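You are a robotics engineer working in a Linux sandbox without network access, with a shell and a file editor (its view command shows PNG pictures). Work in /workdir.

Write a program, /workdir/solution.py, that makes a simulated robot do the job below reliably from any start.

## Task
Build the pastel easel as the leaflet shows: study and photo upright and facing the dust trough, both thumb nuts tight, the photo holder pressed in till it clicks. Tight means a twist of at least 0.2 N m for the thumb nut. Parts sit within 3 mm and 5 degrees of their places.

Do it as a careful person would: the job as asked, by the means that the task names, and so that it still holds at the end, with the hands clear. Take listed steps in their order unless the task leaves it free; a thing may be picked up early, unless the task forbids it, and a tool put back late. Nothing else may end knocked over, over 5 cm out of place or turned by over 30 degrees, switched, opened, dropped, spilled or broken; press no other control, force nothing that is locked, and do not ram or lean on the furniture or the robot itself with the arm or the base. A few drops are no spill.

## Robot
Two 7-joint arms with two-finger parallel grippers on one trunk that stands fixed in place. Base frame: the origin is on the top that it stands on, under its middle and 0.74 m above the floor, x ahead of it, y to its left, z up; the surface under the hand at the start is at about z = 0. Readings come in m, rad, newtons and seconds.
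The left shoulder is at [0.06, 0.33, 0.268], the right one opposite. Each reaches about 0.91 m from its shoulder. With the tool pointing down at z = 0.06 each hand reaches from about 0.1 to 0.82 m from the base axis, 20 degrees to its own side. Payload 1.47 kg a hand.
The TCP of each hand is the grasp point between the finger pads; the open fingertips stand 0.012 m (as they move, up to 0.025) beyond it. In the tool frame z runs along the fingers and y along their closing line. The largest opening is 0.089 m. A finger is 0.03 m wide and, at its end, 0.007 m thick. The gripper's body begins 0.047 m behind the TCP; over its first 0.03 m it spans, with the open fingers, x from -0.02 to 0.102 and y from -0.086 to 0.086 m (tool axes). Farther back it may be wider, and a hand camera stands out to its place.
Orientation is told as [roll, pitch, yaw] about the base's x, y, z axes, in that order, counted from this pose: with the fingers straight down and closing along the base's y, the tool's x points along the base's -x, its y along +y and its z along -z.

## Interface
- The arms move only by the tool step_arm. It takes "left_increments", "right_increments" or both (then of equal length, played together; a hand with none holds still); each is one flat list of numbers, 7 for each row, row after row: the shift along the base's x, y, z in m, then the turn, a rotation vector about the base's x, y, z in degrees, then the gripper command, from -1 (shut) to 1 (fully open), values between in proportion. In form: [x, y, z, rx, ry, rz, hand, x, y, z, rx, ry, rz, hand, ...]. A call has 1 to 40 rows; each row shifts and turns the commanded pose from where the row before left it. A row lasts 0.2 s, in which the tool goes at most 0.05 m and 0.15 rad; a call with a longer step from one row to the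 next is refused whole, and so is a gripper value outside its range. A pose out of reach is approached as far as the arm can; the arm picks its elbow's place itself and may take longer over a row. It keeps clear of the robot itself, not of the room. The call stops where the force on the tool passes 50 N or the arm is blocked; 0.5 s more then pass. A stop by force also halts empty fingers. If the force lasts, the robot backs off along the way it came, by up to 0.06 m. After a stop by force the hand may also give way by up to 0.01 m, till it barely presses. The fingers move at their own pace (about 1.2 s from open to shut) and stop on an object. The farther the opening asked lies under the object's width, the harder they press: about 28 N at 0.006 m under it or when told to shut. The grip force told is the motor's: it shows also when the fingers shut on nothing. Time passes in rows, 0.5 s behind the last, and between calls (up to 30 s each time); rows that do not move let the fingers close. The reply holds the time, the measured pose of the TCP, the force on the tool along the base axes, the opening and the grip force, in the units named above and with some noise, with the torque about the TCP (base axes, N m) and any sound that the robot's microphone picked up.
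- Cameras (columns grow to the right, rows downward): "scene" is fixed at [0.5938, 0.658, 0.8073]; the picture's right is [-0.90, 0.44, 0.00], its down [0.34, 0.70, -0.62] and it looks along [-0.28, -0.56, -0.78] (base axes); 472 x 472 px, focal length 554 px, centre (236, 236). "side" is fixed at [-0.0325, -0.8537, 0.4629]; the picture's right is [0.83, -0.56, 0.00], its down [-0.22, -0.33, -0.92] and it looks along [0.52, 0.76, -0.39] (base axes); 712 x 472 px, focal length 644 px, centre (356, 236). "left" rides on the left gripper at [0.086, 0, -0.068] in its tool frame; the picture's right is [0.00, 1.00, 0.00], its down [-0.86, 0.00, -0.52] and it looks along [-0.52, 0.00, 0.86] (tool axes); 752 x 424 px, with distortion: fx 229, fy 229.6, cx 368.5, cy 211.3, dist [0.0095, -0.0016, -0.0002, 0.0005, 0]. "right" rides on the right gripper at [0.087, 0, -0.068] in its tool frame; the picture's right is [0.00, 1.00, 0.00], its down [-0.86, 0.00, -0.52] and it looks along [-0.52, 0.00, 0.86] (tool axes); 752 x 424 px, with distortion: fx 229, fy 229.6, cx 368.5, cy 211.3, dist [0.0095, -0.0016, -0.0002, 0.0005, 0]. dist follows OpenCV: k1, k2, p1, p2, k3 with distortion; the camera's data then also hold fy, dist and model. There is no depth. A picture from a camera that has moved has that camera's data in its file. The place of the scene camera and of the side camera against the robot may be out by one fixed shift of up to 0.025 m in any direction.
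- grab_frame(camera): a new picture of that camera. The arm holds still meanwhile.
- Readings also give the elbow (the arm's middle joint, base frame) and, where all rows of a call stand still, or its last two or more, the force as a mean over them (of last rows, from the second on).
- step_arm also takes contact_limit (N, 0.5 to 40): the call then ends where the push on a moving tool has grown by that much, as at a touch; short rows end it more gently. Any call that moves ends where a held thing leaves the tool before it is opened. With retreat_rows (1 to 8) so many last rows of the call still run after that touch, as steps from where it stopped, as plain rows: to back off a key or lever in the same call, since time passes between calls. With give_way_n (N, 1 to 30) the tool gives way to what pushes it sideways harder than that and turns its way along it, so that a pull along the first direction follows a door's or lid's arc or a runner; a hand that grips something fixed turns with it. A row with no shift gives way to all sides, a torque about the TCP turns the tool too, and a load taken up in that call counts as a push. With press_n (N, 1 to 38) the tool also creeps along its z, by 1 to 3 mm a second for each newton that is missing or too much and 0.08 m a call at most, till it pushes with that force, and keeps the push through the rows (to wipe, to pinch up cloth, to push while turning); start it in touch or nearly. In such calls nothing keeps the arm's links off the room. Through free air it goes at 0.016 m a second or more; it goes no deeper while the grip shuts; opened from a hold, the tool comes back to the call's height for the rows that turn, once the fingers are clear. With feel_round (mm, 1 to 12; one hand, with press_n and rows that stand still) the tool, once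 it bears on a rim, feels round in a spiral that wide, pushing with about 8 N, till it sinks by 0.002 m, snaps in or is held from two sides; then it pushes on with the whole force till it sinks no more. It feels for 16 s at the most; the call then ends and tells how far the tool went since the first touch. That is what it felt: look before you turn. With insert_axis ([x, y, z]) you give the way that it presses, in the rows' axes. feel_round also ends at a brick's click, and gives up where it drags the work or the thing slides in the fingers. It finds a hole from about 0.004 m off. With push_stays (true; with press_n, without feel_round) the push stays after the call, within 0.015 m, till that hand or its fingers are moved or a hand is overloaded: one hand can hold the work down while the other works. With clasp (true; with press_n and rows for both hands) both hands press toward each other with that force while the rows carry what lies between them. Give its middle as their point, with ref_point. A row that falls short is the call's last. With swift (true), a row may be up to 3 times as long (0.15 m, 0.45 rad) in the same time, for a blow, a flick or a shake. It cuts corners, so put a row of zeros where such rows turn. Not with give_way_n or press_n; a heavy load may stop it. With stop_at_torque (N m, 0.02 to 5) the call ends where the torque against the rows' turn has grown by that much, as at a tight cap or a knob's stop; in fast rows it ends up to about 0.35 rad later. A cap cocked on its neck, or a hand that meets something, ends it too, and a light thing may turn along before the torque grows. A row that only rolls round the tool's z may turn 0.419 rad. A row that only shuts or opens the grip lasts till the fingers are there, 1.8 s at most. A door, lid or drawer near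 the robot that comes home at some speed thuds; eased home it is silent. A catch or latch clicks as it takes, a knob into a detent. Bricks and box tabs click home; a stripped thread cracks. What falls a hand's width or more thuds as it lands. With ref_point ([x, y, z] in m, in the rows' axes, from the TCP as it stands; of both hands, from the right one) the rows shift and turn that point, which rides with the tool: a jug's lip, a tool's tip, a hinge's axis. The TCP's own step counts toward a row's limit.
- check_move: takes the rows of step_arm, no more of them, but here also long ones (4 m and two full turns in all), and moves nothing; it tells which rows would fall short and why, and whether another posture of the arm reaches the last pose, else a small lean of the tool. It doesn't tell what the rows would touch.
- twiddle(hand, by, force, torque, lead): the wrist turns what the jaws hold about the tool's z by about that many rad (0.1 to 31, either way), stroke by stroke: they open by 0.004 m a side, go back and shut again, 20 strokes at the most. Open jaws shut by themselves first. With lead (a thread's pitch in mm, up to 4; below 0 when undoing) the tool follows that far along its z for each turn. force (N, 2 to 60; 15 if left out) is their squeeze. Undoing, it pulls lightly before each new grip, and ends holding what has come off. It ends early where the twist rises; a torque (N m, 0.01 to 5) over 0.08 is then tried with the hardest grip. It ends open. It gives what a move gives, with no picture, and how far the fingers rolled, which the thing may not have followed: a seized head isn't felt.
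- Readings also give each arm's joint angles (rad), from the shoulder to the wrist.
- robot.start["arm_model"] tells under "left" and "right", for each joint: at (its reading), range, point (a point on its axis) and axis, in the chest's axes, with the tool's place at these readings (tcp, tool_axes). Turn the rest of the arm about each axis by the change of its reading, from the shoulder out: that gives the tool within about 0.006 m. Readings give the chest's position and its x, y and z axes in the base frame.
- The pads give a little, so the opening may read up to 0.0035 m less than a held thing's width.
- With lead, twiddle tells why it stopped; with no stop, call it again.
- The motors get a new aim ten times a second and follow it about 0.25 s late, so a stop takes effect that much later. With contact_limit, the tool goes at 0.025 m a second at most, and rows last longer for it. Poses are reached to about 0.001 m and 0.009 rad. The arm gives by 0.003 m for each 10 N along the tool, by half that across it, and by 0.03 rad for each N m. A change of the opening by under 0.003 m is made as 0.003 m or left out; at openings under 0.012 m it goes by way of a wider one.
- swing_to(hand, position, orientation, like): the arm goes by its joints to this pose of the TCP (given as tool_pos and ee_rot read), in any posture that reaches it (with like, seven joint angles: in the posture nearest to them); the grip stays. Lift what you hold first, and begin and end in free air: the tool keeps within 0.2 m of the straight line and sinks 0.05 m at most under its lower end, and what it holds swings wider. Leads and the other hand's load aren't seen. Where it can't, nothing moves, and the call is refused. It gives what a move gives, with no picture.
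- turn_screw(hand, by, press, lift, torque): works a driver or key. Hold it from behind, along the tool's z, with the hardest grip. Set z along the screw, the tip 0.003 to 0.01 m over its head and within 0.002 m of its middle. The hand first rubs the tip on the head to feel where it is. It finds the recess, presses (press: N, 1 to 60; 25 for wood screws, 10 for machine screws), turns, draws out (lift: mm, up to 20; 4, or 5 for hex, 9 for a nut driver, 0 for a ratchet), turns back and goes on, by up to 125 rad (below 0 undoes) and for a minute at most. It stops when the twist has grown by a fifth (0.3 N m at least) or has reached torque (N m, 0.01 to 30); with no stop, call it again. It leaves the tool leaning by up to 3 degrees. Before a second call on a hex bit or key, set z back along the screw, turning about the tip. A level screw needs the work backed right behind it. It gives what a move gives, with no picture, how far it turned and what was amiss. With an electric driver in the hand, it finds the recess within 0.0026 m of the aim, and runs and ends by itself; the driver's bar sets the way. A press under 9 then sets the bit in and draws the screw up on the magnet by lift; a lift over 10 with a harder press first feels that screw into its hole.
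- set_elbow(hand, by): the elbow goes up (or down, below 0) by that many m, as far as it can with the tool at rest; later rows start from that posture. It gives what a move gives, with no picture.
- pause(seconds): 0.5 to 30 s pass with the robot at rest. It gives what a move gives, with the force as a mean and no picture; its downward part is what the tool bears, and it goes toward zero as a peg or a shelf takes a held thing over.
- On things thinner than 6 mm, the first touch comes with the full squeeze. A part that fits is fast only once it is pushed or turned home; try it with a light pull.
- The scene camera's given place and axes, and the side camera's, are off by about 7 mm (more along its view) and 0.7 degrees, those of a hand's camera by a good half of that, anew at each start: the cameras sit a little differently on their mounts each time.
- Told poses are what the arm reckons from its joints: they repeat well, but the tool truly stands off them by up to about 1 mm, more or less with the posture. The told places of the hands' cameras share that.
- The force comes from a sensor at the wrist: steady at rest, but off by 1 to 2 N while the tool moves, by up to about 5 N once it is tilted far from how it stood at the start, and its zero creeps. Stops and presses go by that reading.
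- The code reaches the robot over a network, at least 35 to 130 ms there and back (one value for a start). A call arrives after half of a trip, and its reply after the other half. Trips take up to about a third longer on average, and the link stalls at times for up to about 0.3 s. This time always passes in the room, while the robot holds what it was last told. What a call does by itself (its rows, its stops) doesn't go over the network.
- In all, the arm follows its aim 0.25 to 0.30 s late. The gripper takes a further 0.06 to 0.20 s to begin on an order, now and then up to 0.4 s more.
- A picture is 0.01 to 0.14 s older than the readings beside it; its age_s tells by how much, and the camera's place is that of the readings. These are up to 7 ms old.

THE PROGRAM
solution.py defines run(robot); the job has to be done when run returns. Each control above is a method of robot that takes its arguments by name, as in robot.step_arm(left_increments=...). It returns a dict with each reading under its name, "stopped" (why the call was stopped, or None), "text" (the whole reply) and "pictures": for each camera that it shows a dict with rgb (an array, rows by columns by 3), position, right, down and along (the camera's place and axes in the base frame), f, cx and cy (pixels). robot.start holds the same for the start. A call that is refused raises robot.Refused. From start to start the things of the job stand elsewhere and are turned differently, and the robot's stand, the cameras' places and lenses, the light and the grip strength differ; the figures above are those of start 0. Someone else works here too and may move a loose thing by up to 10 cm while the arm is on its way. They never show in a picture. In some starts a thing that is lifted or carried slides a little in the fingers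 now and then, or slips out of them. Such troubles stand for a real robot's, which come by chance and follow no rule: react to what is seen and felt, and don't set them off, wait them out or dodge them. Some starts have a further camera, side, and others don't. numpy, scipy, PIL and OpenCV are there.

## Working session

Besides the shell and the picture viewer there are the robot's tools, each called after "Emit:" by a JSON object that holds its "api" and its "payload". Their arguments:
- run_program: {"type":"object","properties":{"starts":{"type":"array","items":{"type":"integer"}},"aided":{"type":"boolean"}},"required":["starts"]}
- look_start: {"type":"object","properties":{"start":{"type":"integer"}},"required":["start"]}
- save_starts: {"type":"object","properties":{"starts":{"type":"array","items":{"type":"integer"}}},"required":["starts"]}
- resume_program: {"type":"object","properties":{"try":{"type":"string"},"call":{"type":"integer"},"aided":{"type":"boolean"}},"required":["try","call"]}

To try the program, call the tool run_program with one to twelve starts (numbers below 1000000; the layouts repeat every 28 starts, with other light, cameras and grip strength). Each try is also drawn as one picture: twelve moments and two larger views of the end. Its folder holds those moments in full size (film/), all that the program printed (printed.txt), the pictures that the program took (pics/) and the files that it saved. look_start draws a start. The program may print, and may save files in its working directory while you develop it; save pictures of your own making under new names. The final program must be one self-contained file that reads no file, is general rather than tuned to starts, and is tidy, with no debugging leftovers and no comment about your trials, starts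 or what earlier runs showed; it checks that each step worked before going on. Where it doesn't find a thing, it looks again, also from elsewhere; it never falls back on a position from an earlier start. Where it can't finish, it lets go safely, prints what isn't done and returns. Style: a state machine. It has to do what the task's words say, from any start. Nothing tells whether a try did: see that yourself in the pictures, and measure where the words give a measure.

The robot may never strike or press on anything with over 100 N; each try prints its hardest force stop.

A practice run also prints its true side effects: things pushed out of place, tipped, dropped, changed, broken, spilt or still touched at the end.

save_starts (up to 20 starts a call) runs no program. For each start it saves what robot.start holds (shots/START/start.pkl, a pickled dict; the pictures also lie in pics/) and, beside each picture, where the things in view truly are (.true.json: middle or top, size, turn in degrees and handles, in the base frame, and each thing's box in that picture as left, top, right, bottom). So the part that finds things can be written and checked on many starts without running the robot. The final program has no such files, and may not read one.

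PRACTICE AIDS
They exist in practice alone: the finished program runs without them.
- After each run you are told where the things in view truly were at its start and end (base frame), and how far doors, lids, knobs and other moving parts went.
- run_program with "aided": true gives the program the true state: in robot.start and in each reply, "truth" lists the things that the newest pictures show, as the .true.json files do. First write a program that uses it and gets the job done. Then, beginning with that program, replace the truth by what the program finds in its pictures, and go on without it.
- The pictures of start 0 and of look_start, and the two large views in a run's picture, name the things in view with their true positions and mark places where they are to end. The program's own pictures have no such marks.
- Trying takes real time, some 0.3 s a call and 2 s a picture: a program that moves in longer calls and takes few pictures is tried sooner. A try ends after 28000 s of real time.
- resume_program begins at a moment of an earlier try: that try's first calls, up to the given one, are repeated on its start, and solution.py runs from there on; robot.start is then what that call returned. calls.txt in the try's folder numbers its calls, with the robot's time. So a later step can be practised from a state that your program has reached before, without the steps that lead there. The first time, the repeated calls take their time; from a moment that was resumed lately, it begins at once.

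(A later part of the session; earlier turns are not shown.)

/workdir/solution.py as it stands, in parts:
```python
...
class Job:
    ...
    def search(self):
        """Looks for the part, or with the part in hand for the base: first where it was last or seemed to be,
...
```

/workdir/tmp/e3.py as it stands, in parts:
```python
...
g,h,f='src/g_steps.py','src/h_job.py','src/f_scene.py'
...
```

View /workdir/tmp/s189b.png

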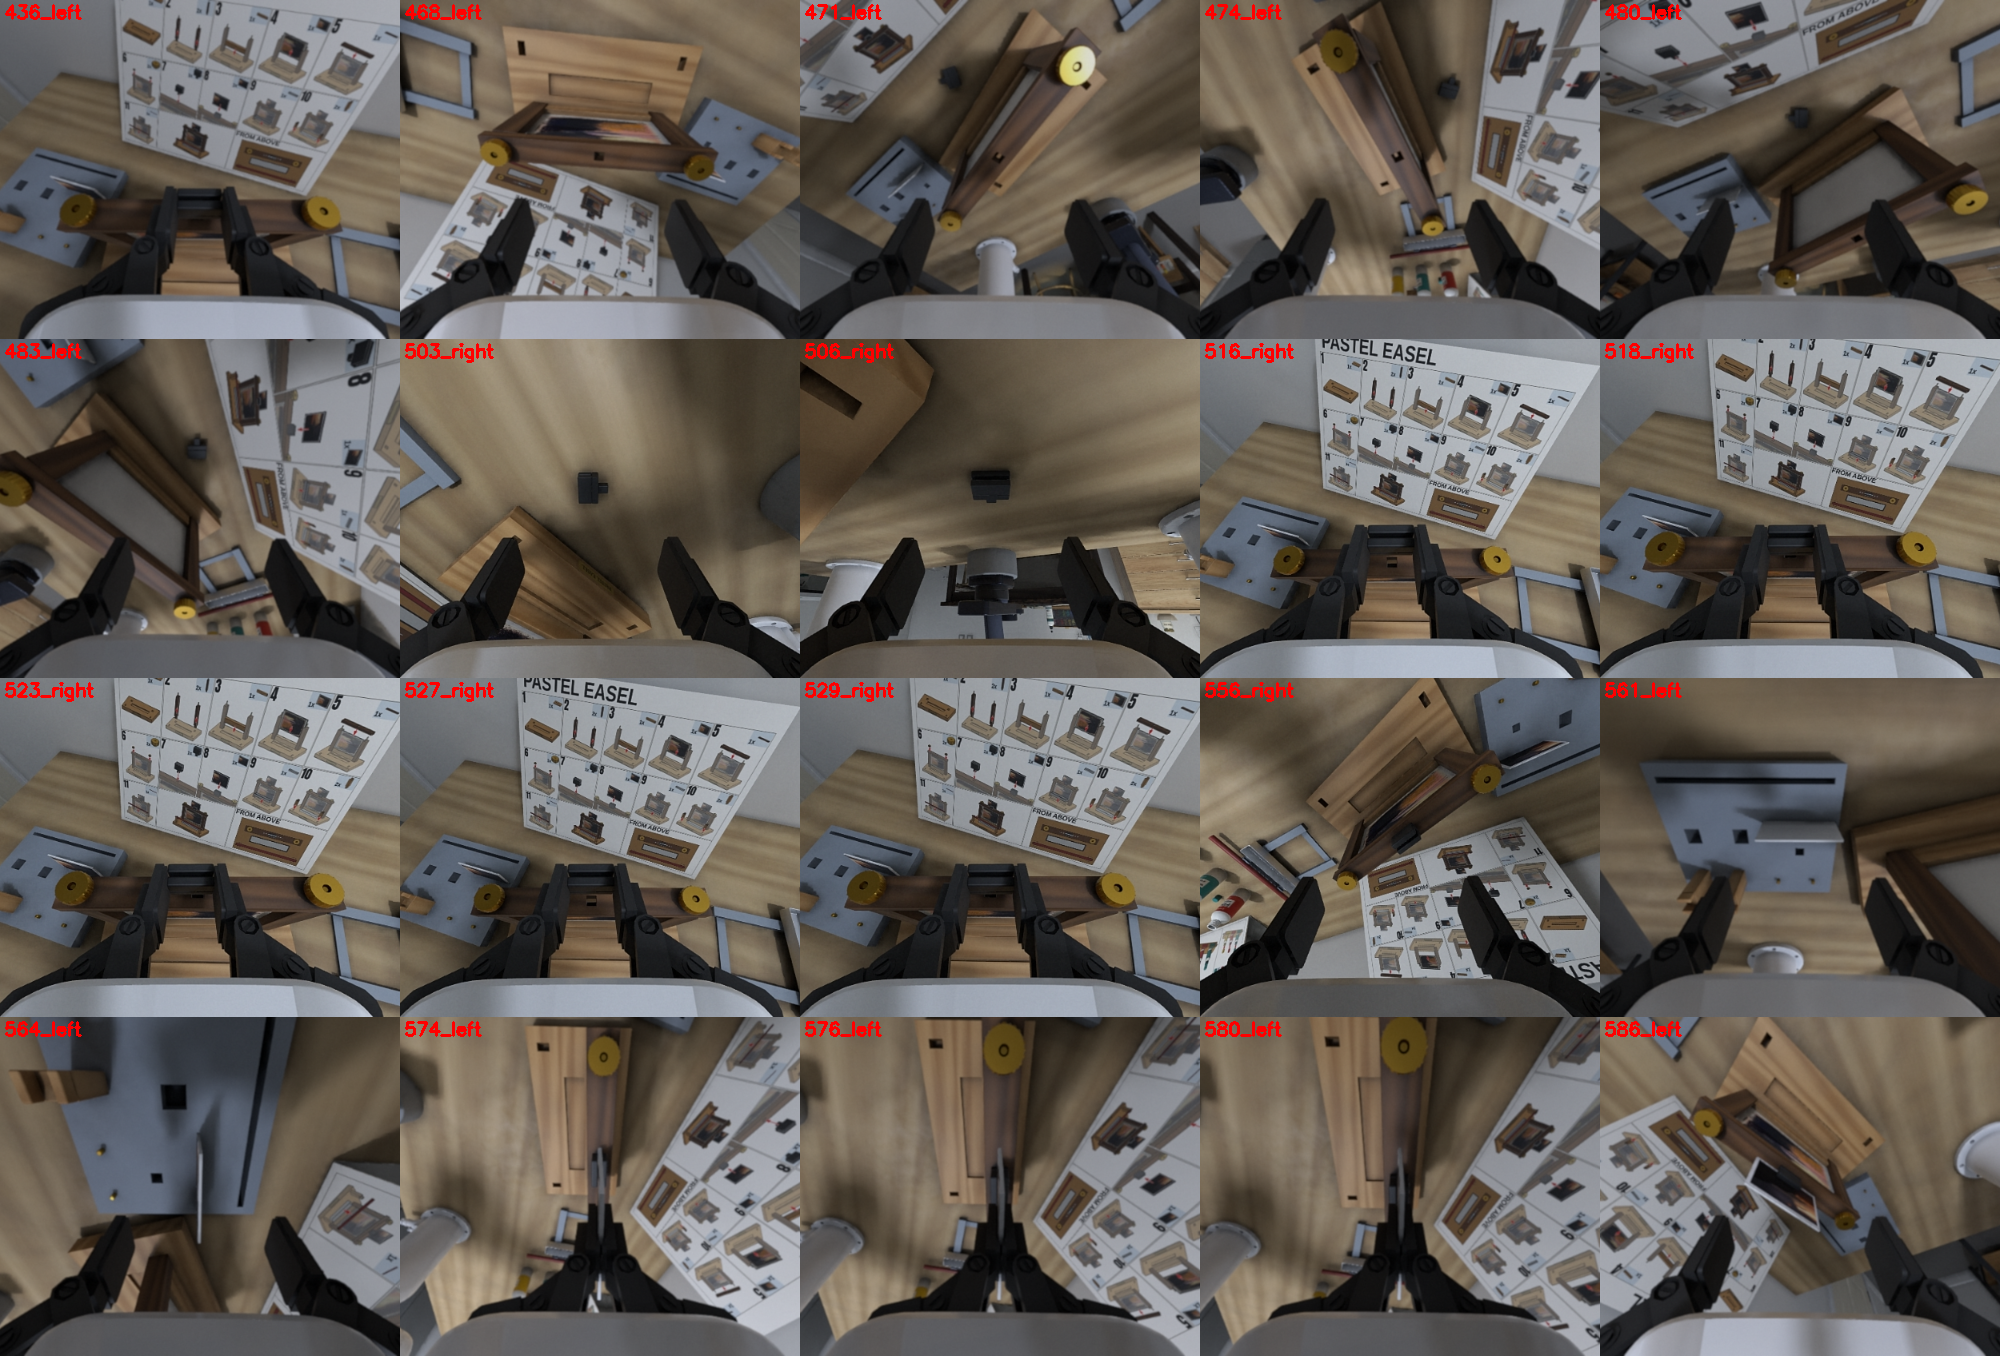

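View /workdir/tmp/s180.png

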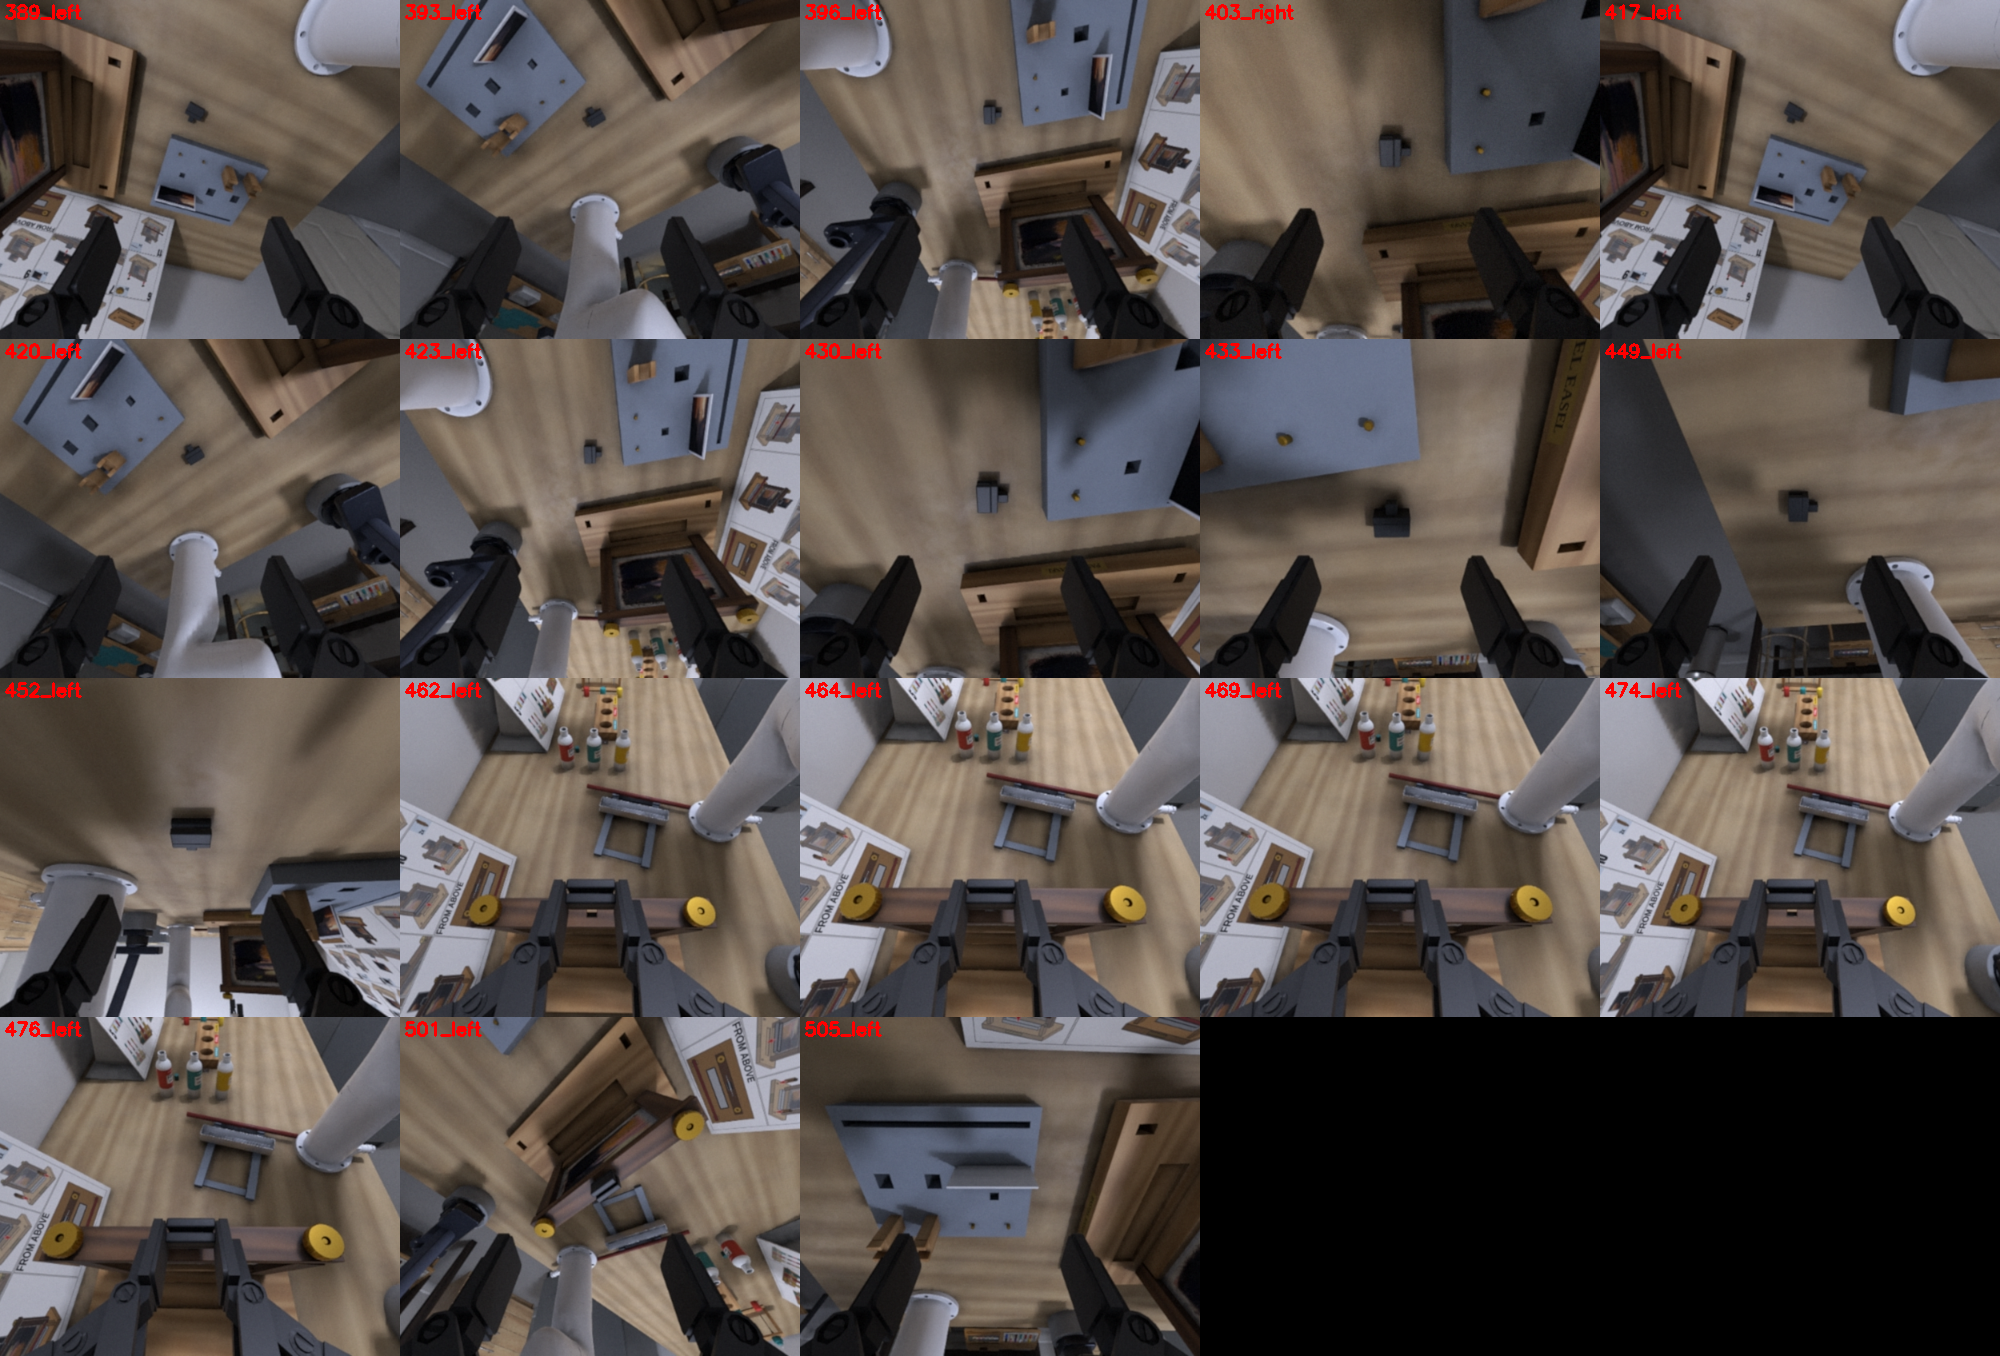

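View /workdir/tmp/s182.png

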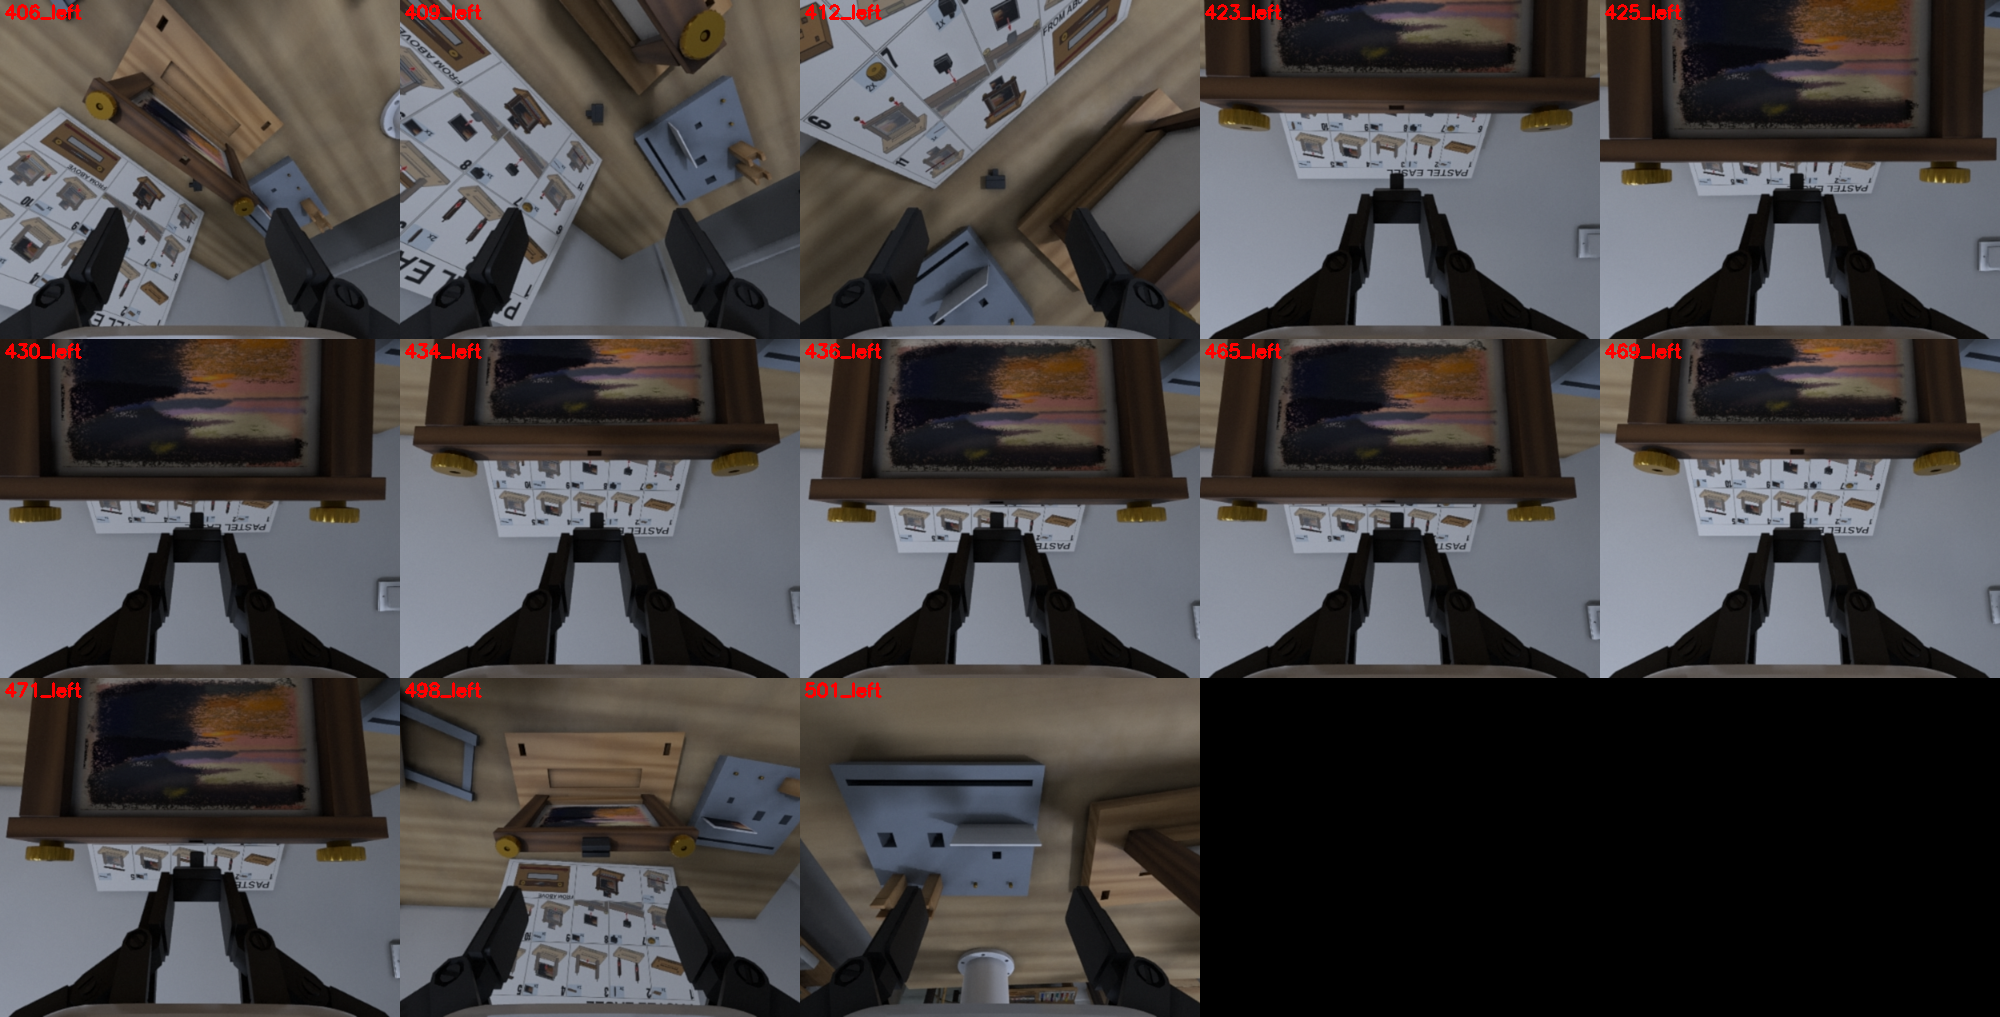

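View /workdir/tmp/s183.png

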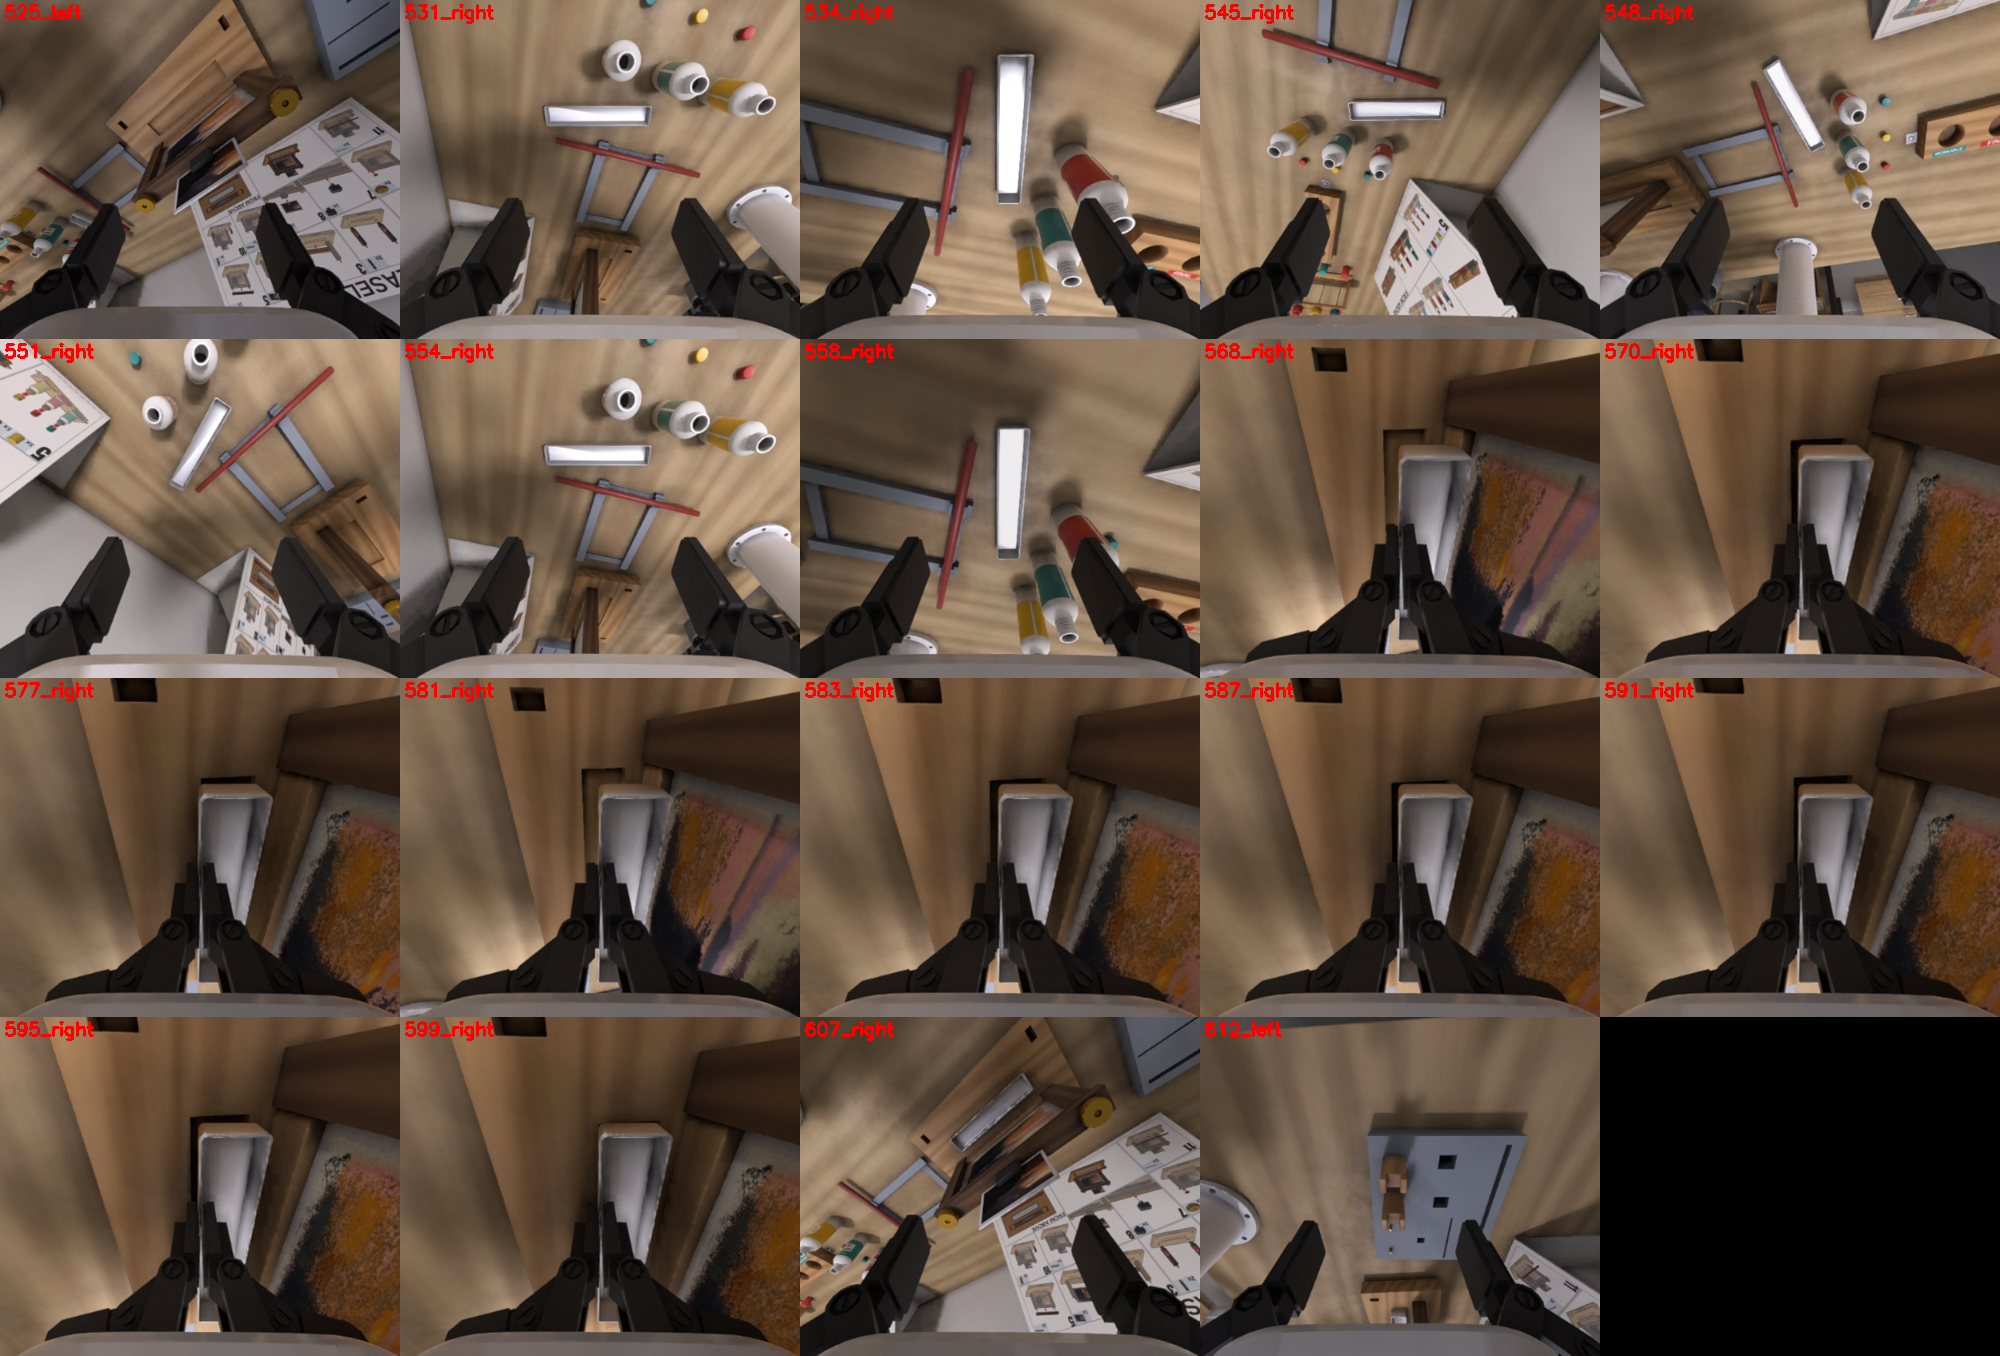

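```bash
cd /workdir && python - <<'E'
import glob,re
for s,lo,hi in((180,369,420),(183,531,548),(189,434,471)):
    run=f'runs/035_start{s}'
    ns=sorted(int(re.search(r'(\d+)_',f.split('/')[-1])[1]) for f in glob.glob(run+'/pics/*.png'))
    ns=[n for n in ns if n>0]
    calls=[l.split() for l in open(run+'/calls.txt')]
    g=[i for i,c in enumerate(calls) if c[-1]=='grab_frame']
    print('==',s,len(ns),len(g))
    m=dict(zip(g,ns))
    a,b=g[ns.index(lo)],g[ns.index(hi)]
    print(' | '.join((f'PIC{m[i]}' if i in m else f'{calls[i][-1]} {float(calls[i][1])-float(calls[i-1][1]):.1f}') for i in range(a,b+1)))
E
grep -n "def take\|def approach\|def sight\|def search\|def find\|def grip\|def pick" solution.py; cat tmp/e035.txt | grep -i -n "force\|side effect" | head -30
```

```text
== 180 121 121
PIC369 | check_move 0.3 | step_arm 7.7 | check_move 0.1 | step_arm 8.6 | step_arm 2.1 | PIC375 | check_move 0.1 | check_move 0.0 | check_move 0.2 | step_arm 6.2 | swing_to 1.3 | check_move 0.1 | check_move 0.1 | step_arm 0.8 | step_arm 2.2 | check_move 0.1 | step_arm 5.1 | check_move 0.1 | step_arm 7.2 | PIC389 | check_move 0.1 | step_arm 4.4 | PIC393 | check_move 0.1 | step_arm 4.5 | PIC396 | set_elbow 4.4 | check_move 0.4 | step_arm 7.2 | check_move 0.1 | step_arm 8.7 | step_arm 2.0 | PIC403 | check_move 0.1 | check_move 0.1 | check_move 0.1 | step_arm 6.2 | check_move 0.2 | check_move 0.1 | step_arm 1.0 | step_arm 2.2 | check_move 0.1 | step_arm 5.0 | check_move 0.1 | step_arm 7.2 | PIC417 | check_move 0.1 | step_arm 4.5 | PIC420
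== 183 119 119
PIC531 | check_move 0.2 | step_arm 3.9 | PIC534 | check_move 0.2 | step_arm 1.9 | step_arm 0.8 | step_arm 5.5 | step_arm 1.3 | step_arm 1.6 | step_arm 1.3 | step_arm 2.3 | check_move 0.1 | step_arm 4.1 | PIC545 | check_move 0.2 | step_arm 4.5 | PIC548
== 189 121 121
PIC434 | step_arm 2.8 | PIC436 | step_arm 1.5 | step_arm 3.0 | step_arm 0.9 | step_arm 1.3 | step_arm 2.9 | step_arm 0.9 | step_arm 1.3 | step_arm 3.2 | step_arm 0.9 | step_arm 1.3 | step_arm 1.5 | check_move 0.1 | step_arm 3.1 | step_arm 1.5 | step_arm 1.7 | step_arm 1.3 | step_arm 1.2 | step_arm 1.3 | step_arm 1.3 | step_arm 1.3 | step_arm 1.3 | step_arm 1.2 | step_arm 1.3 | step_arm 1.3 | step_arm 1.6 | step_arm 1.7 | step_arm 2.3 | set_elbow 1.8 | check_move 0.2 | step_arm 6.4 | PIC468 | check_move 0.1 | step_arm 4.5 | PIC471
464:def find_edges(view, uv, normal, dark, reach):
1061:    def take(self, name):
1087:    def find(self, name, views, guesses=(), **window):
1706:    def search(self):
1777:    def approach(self):
```

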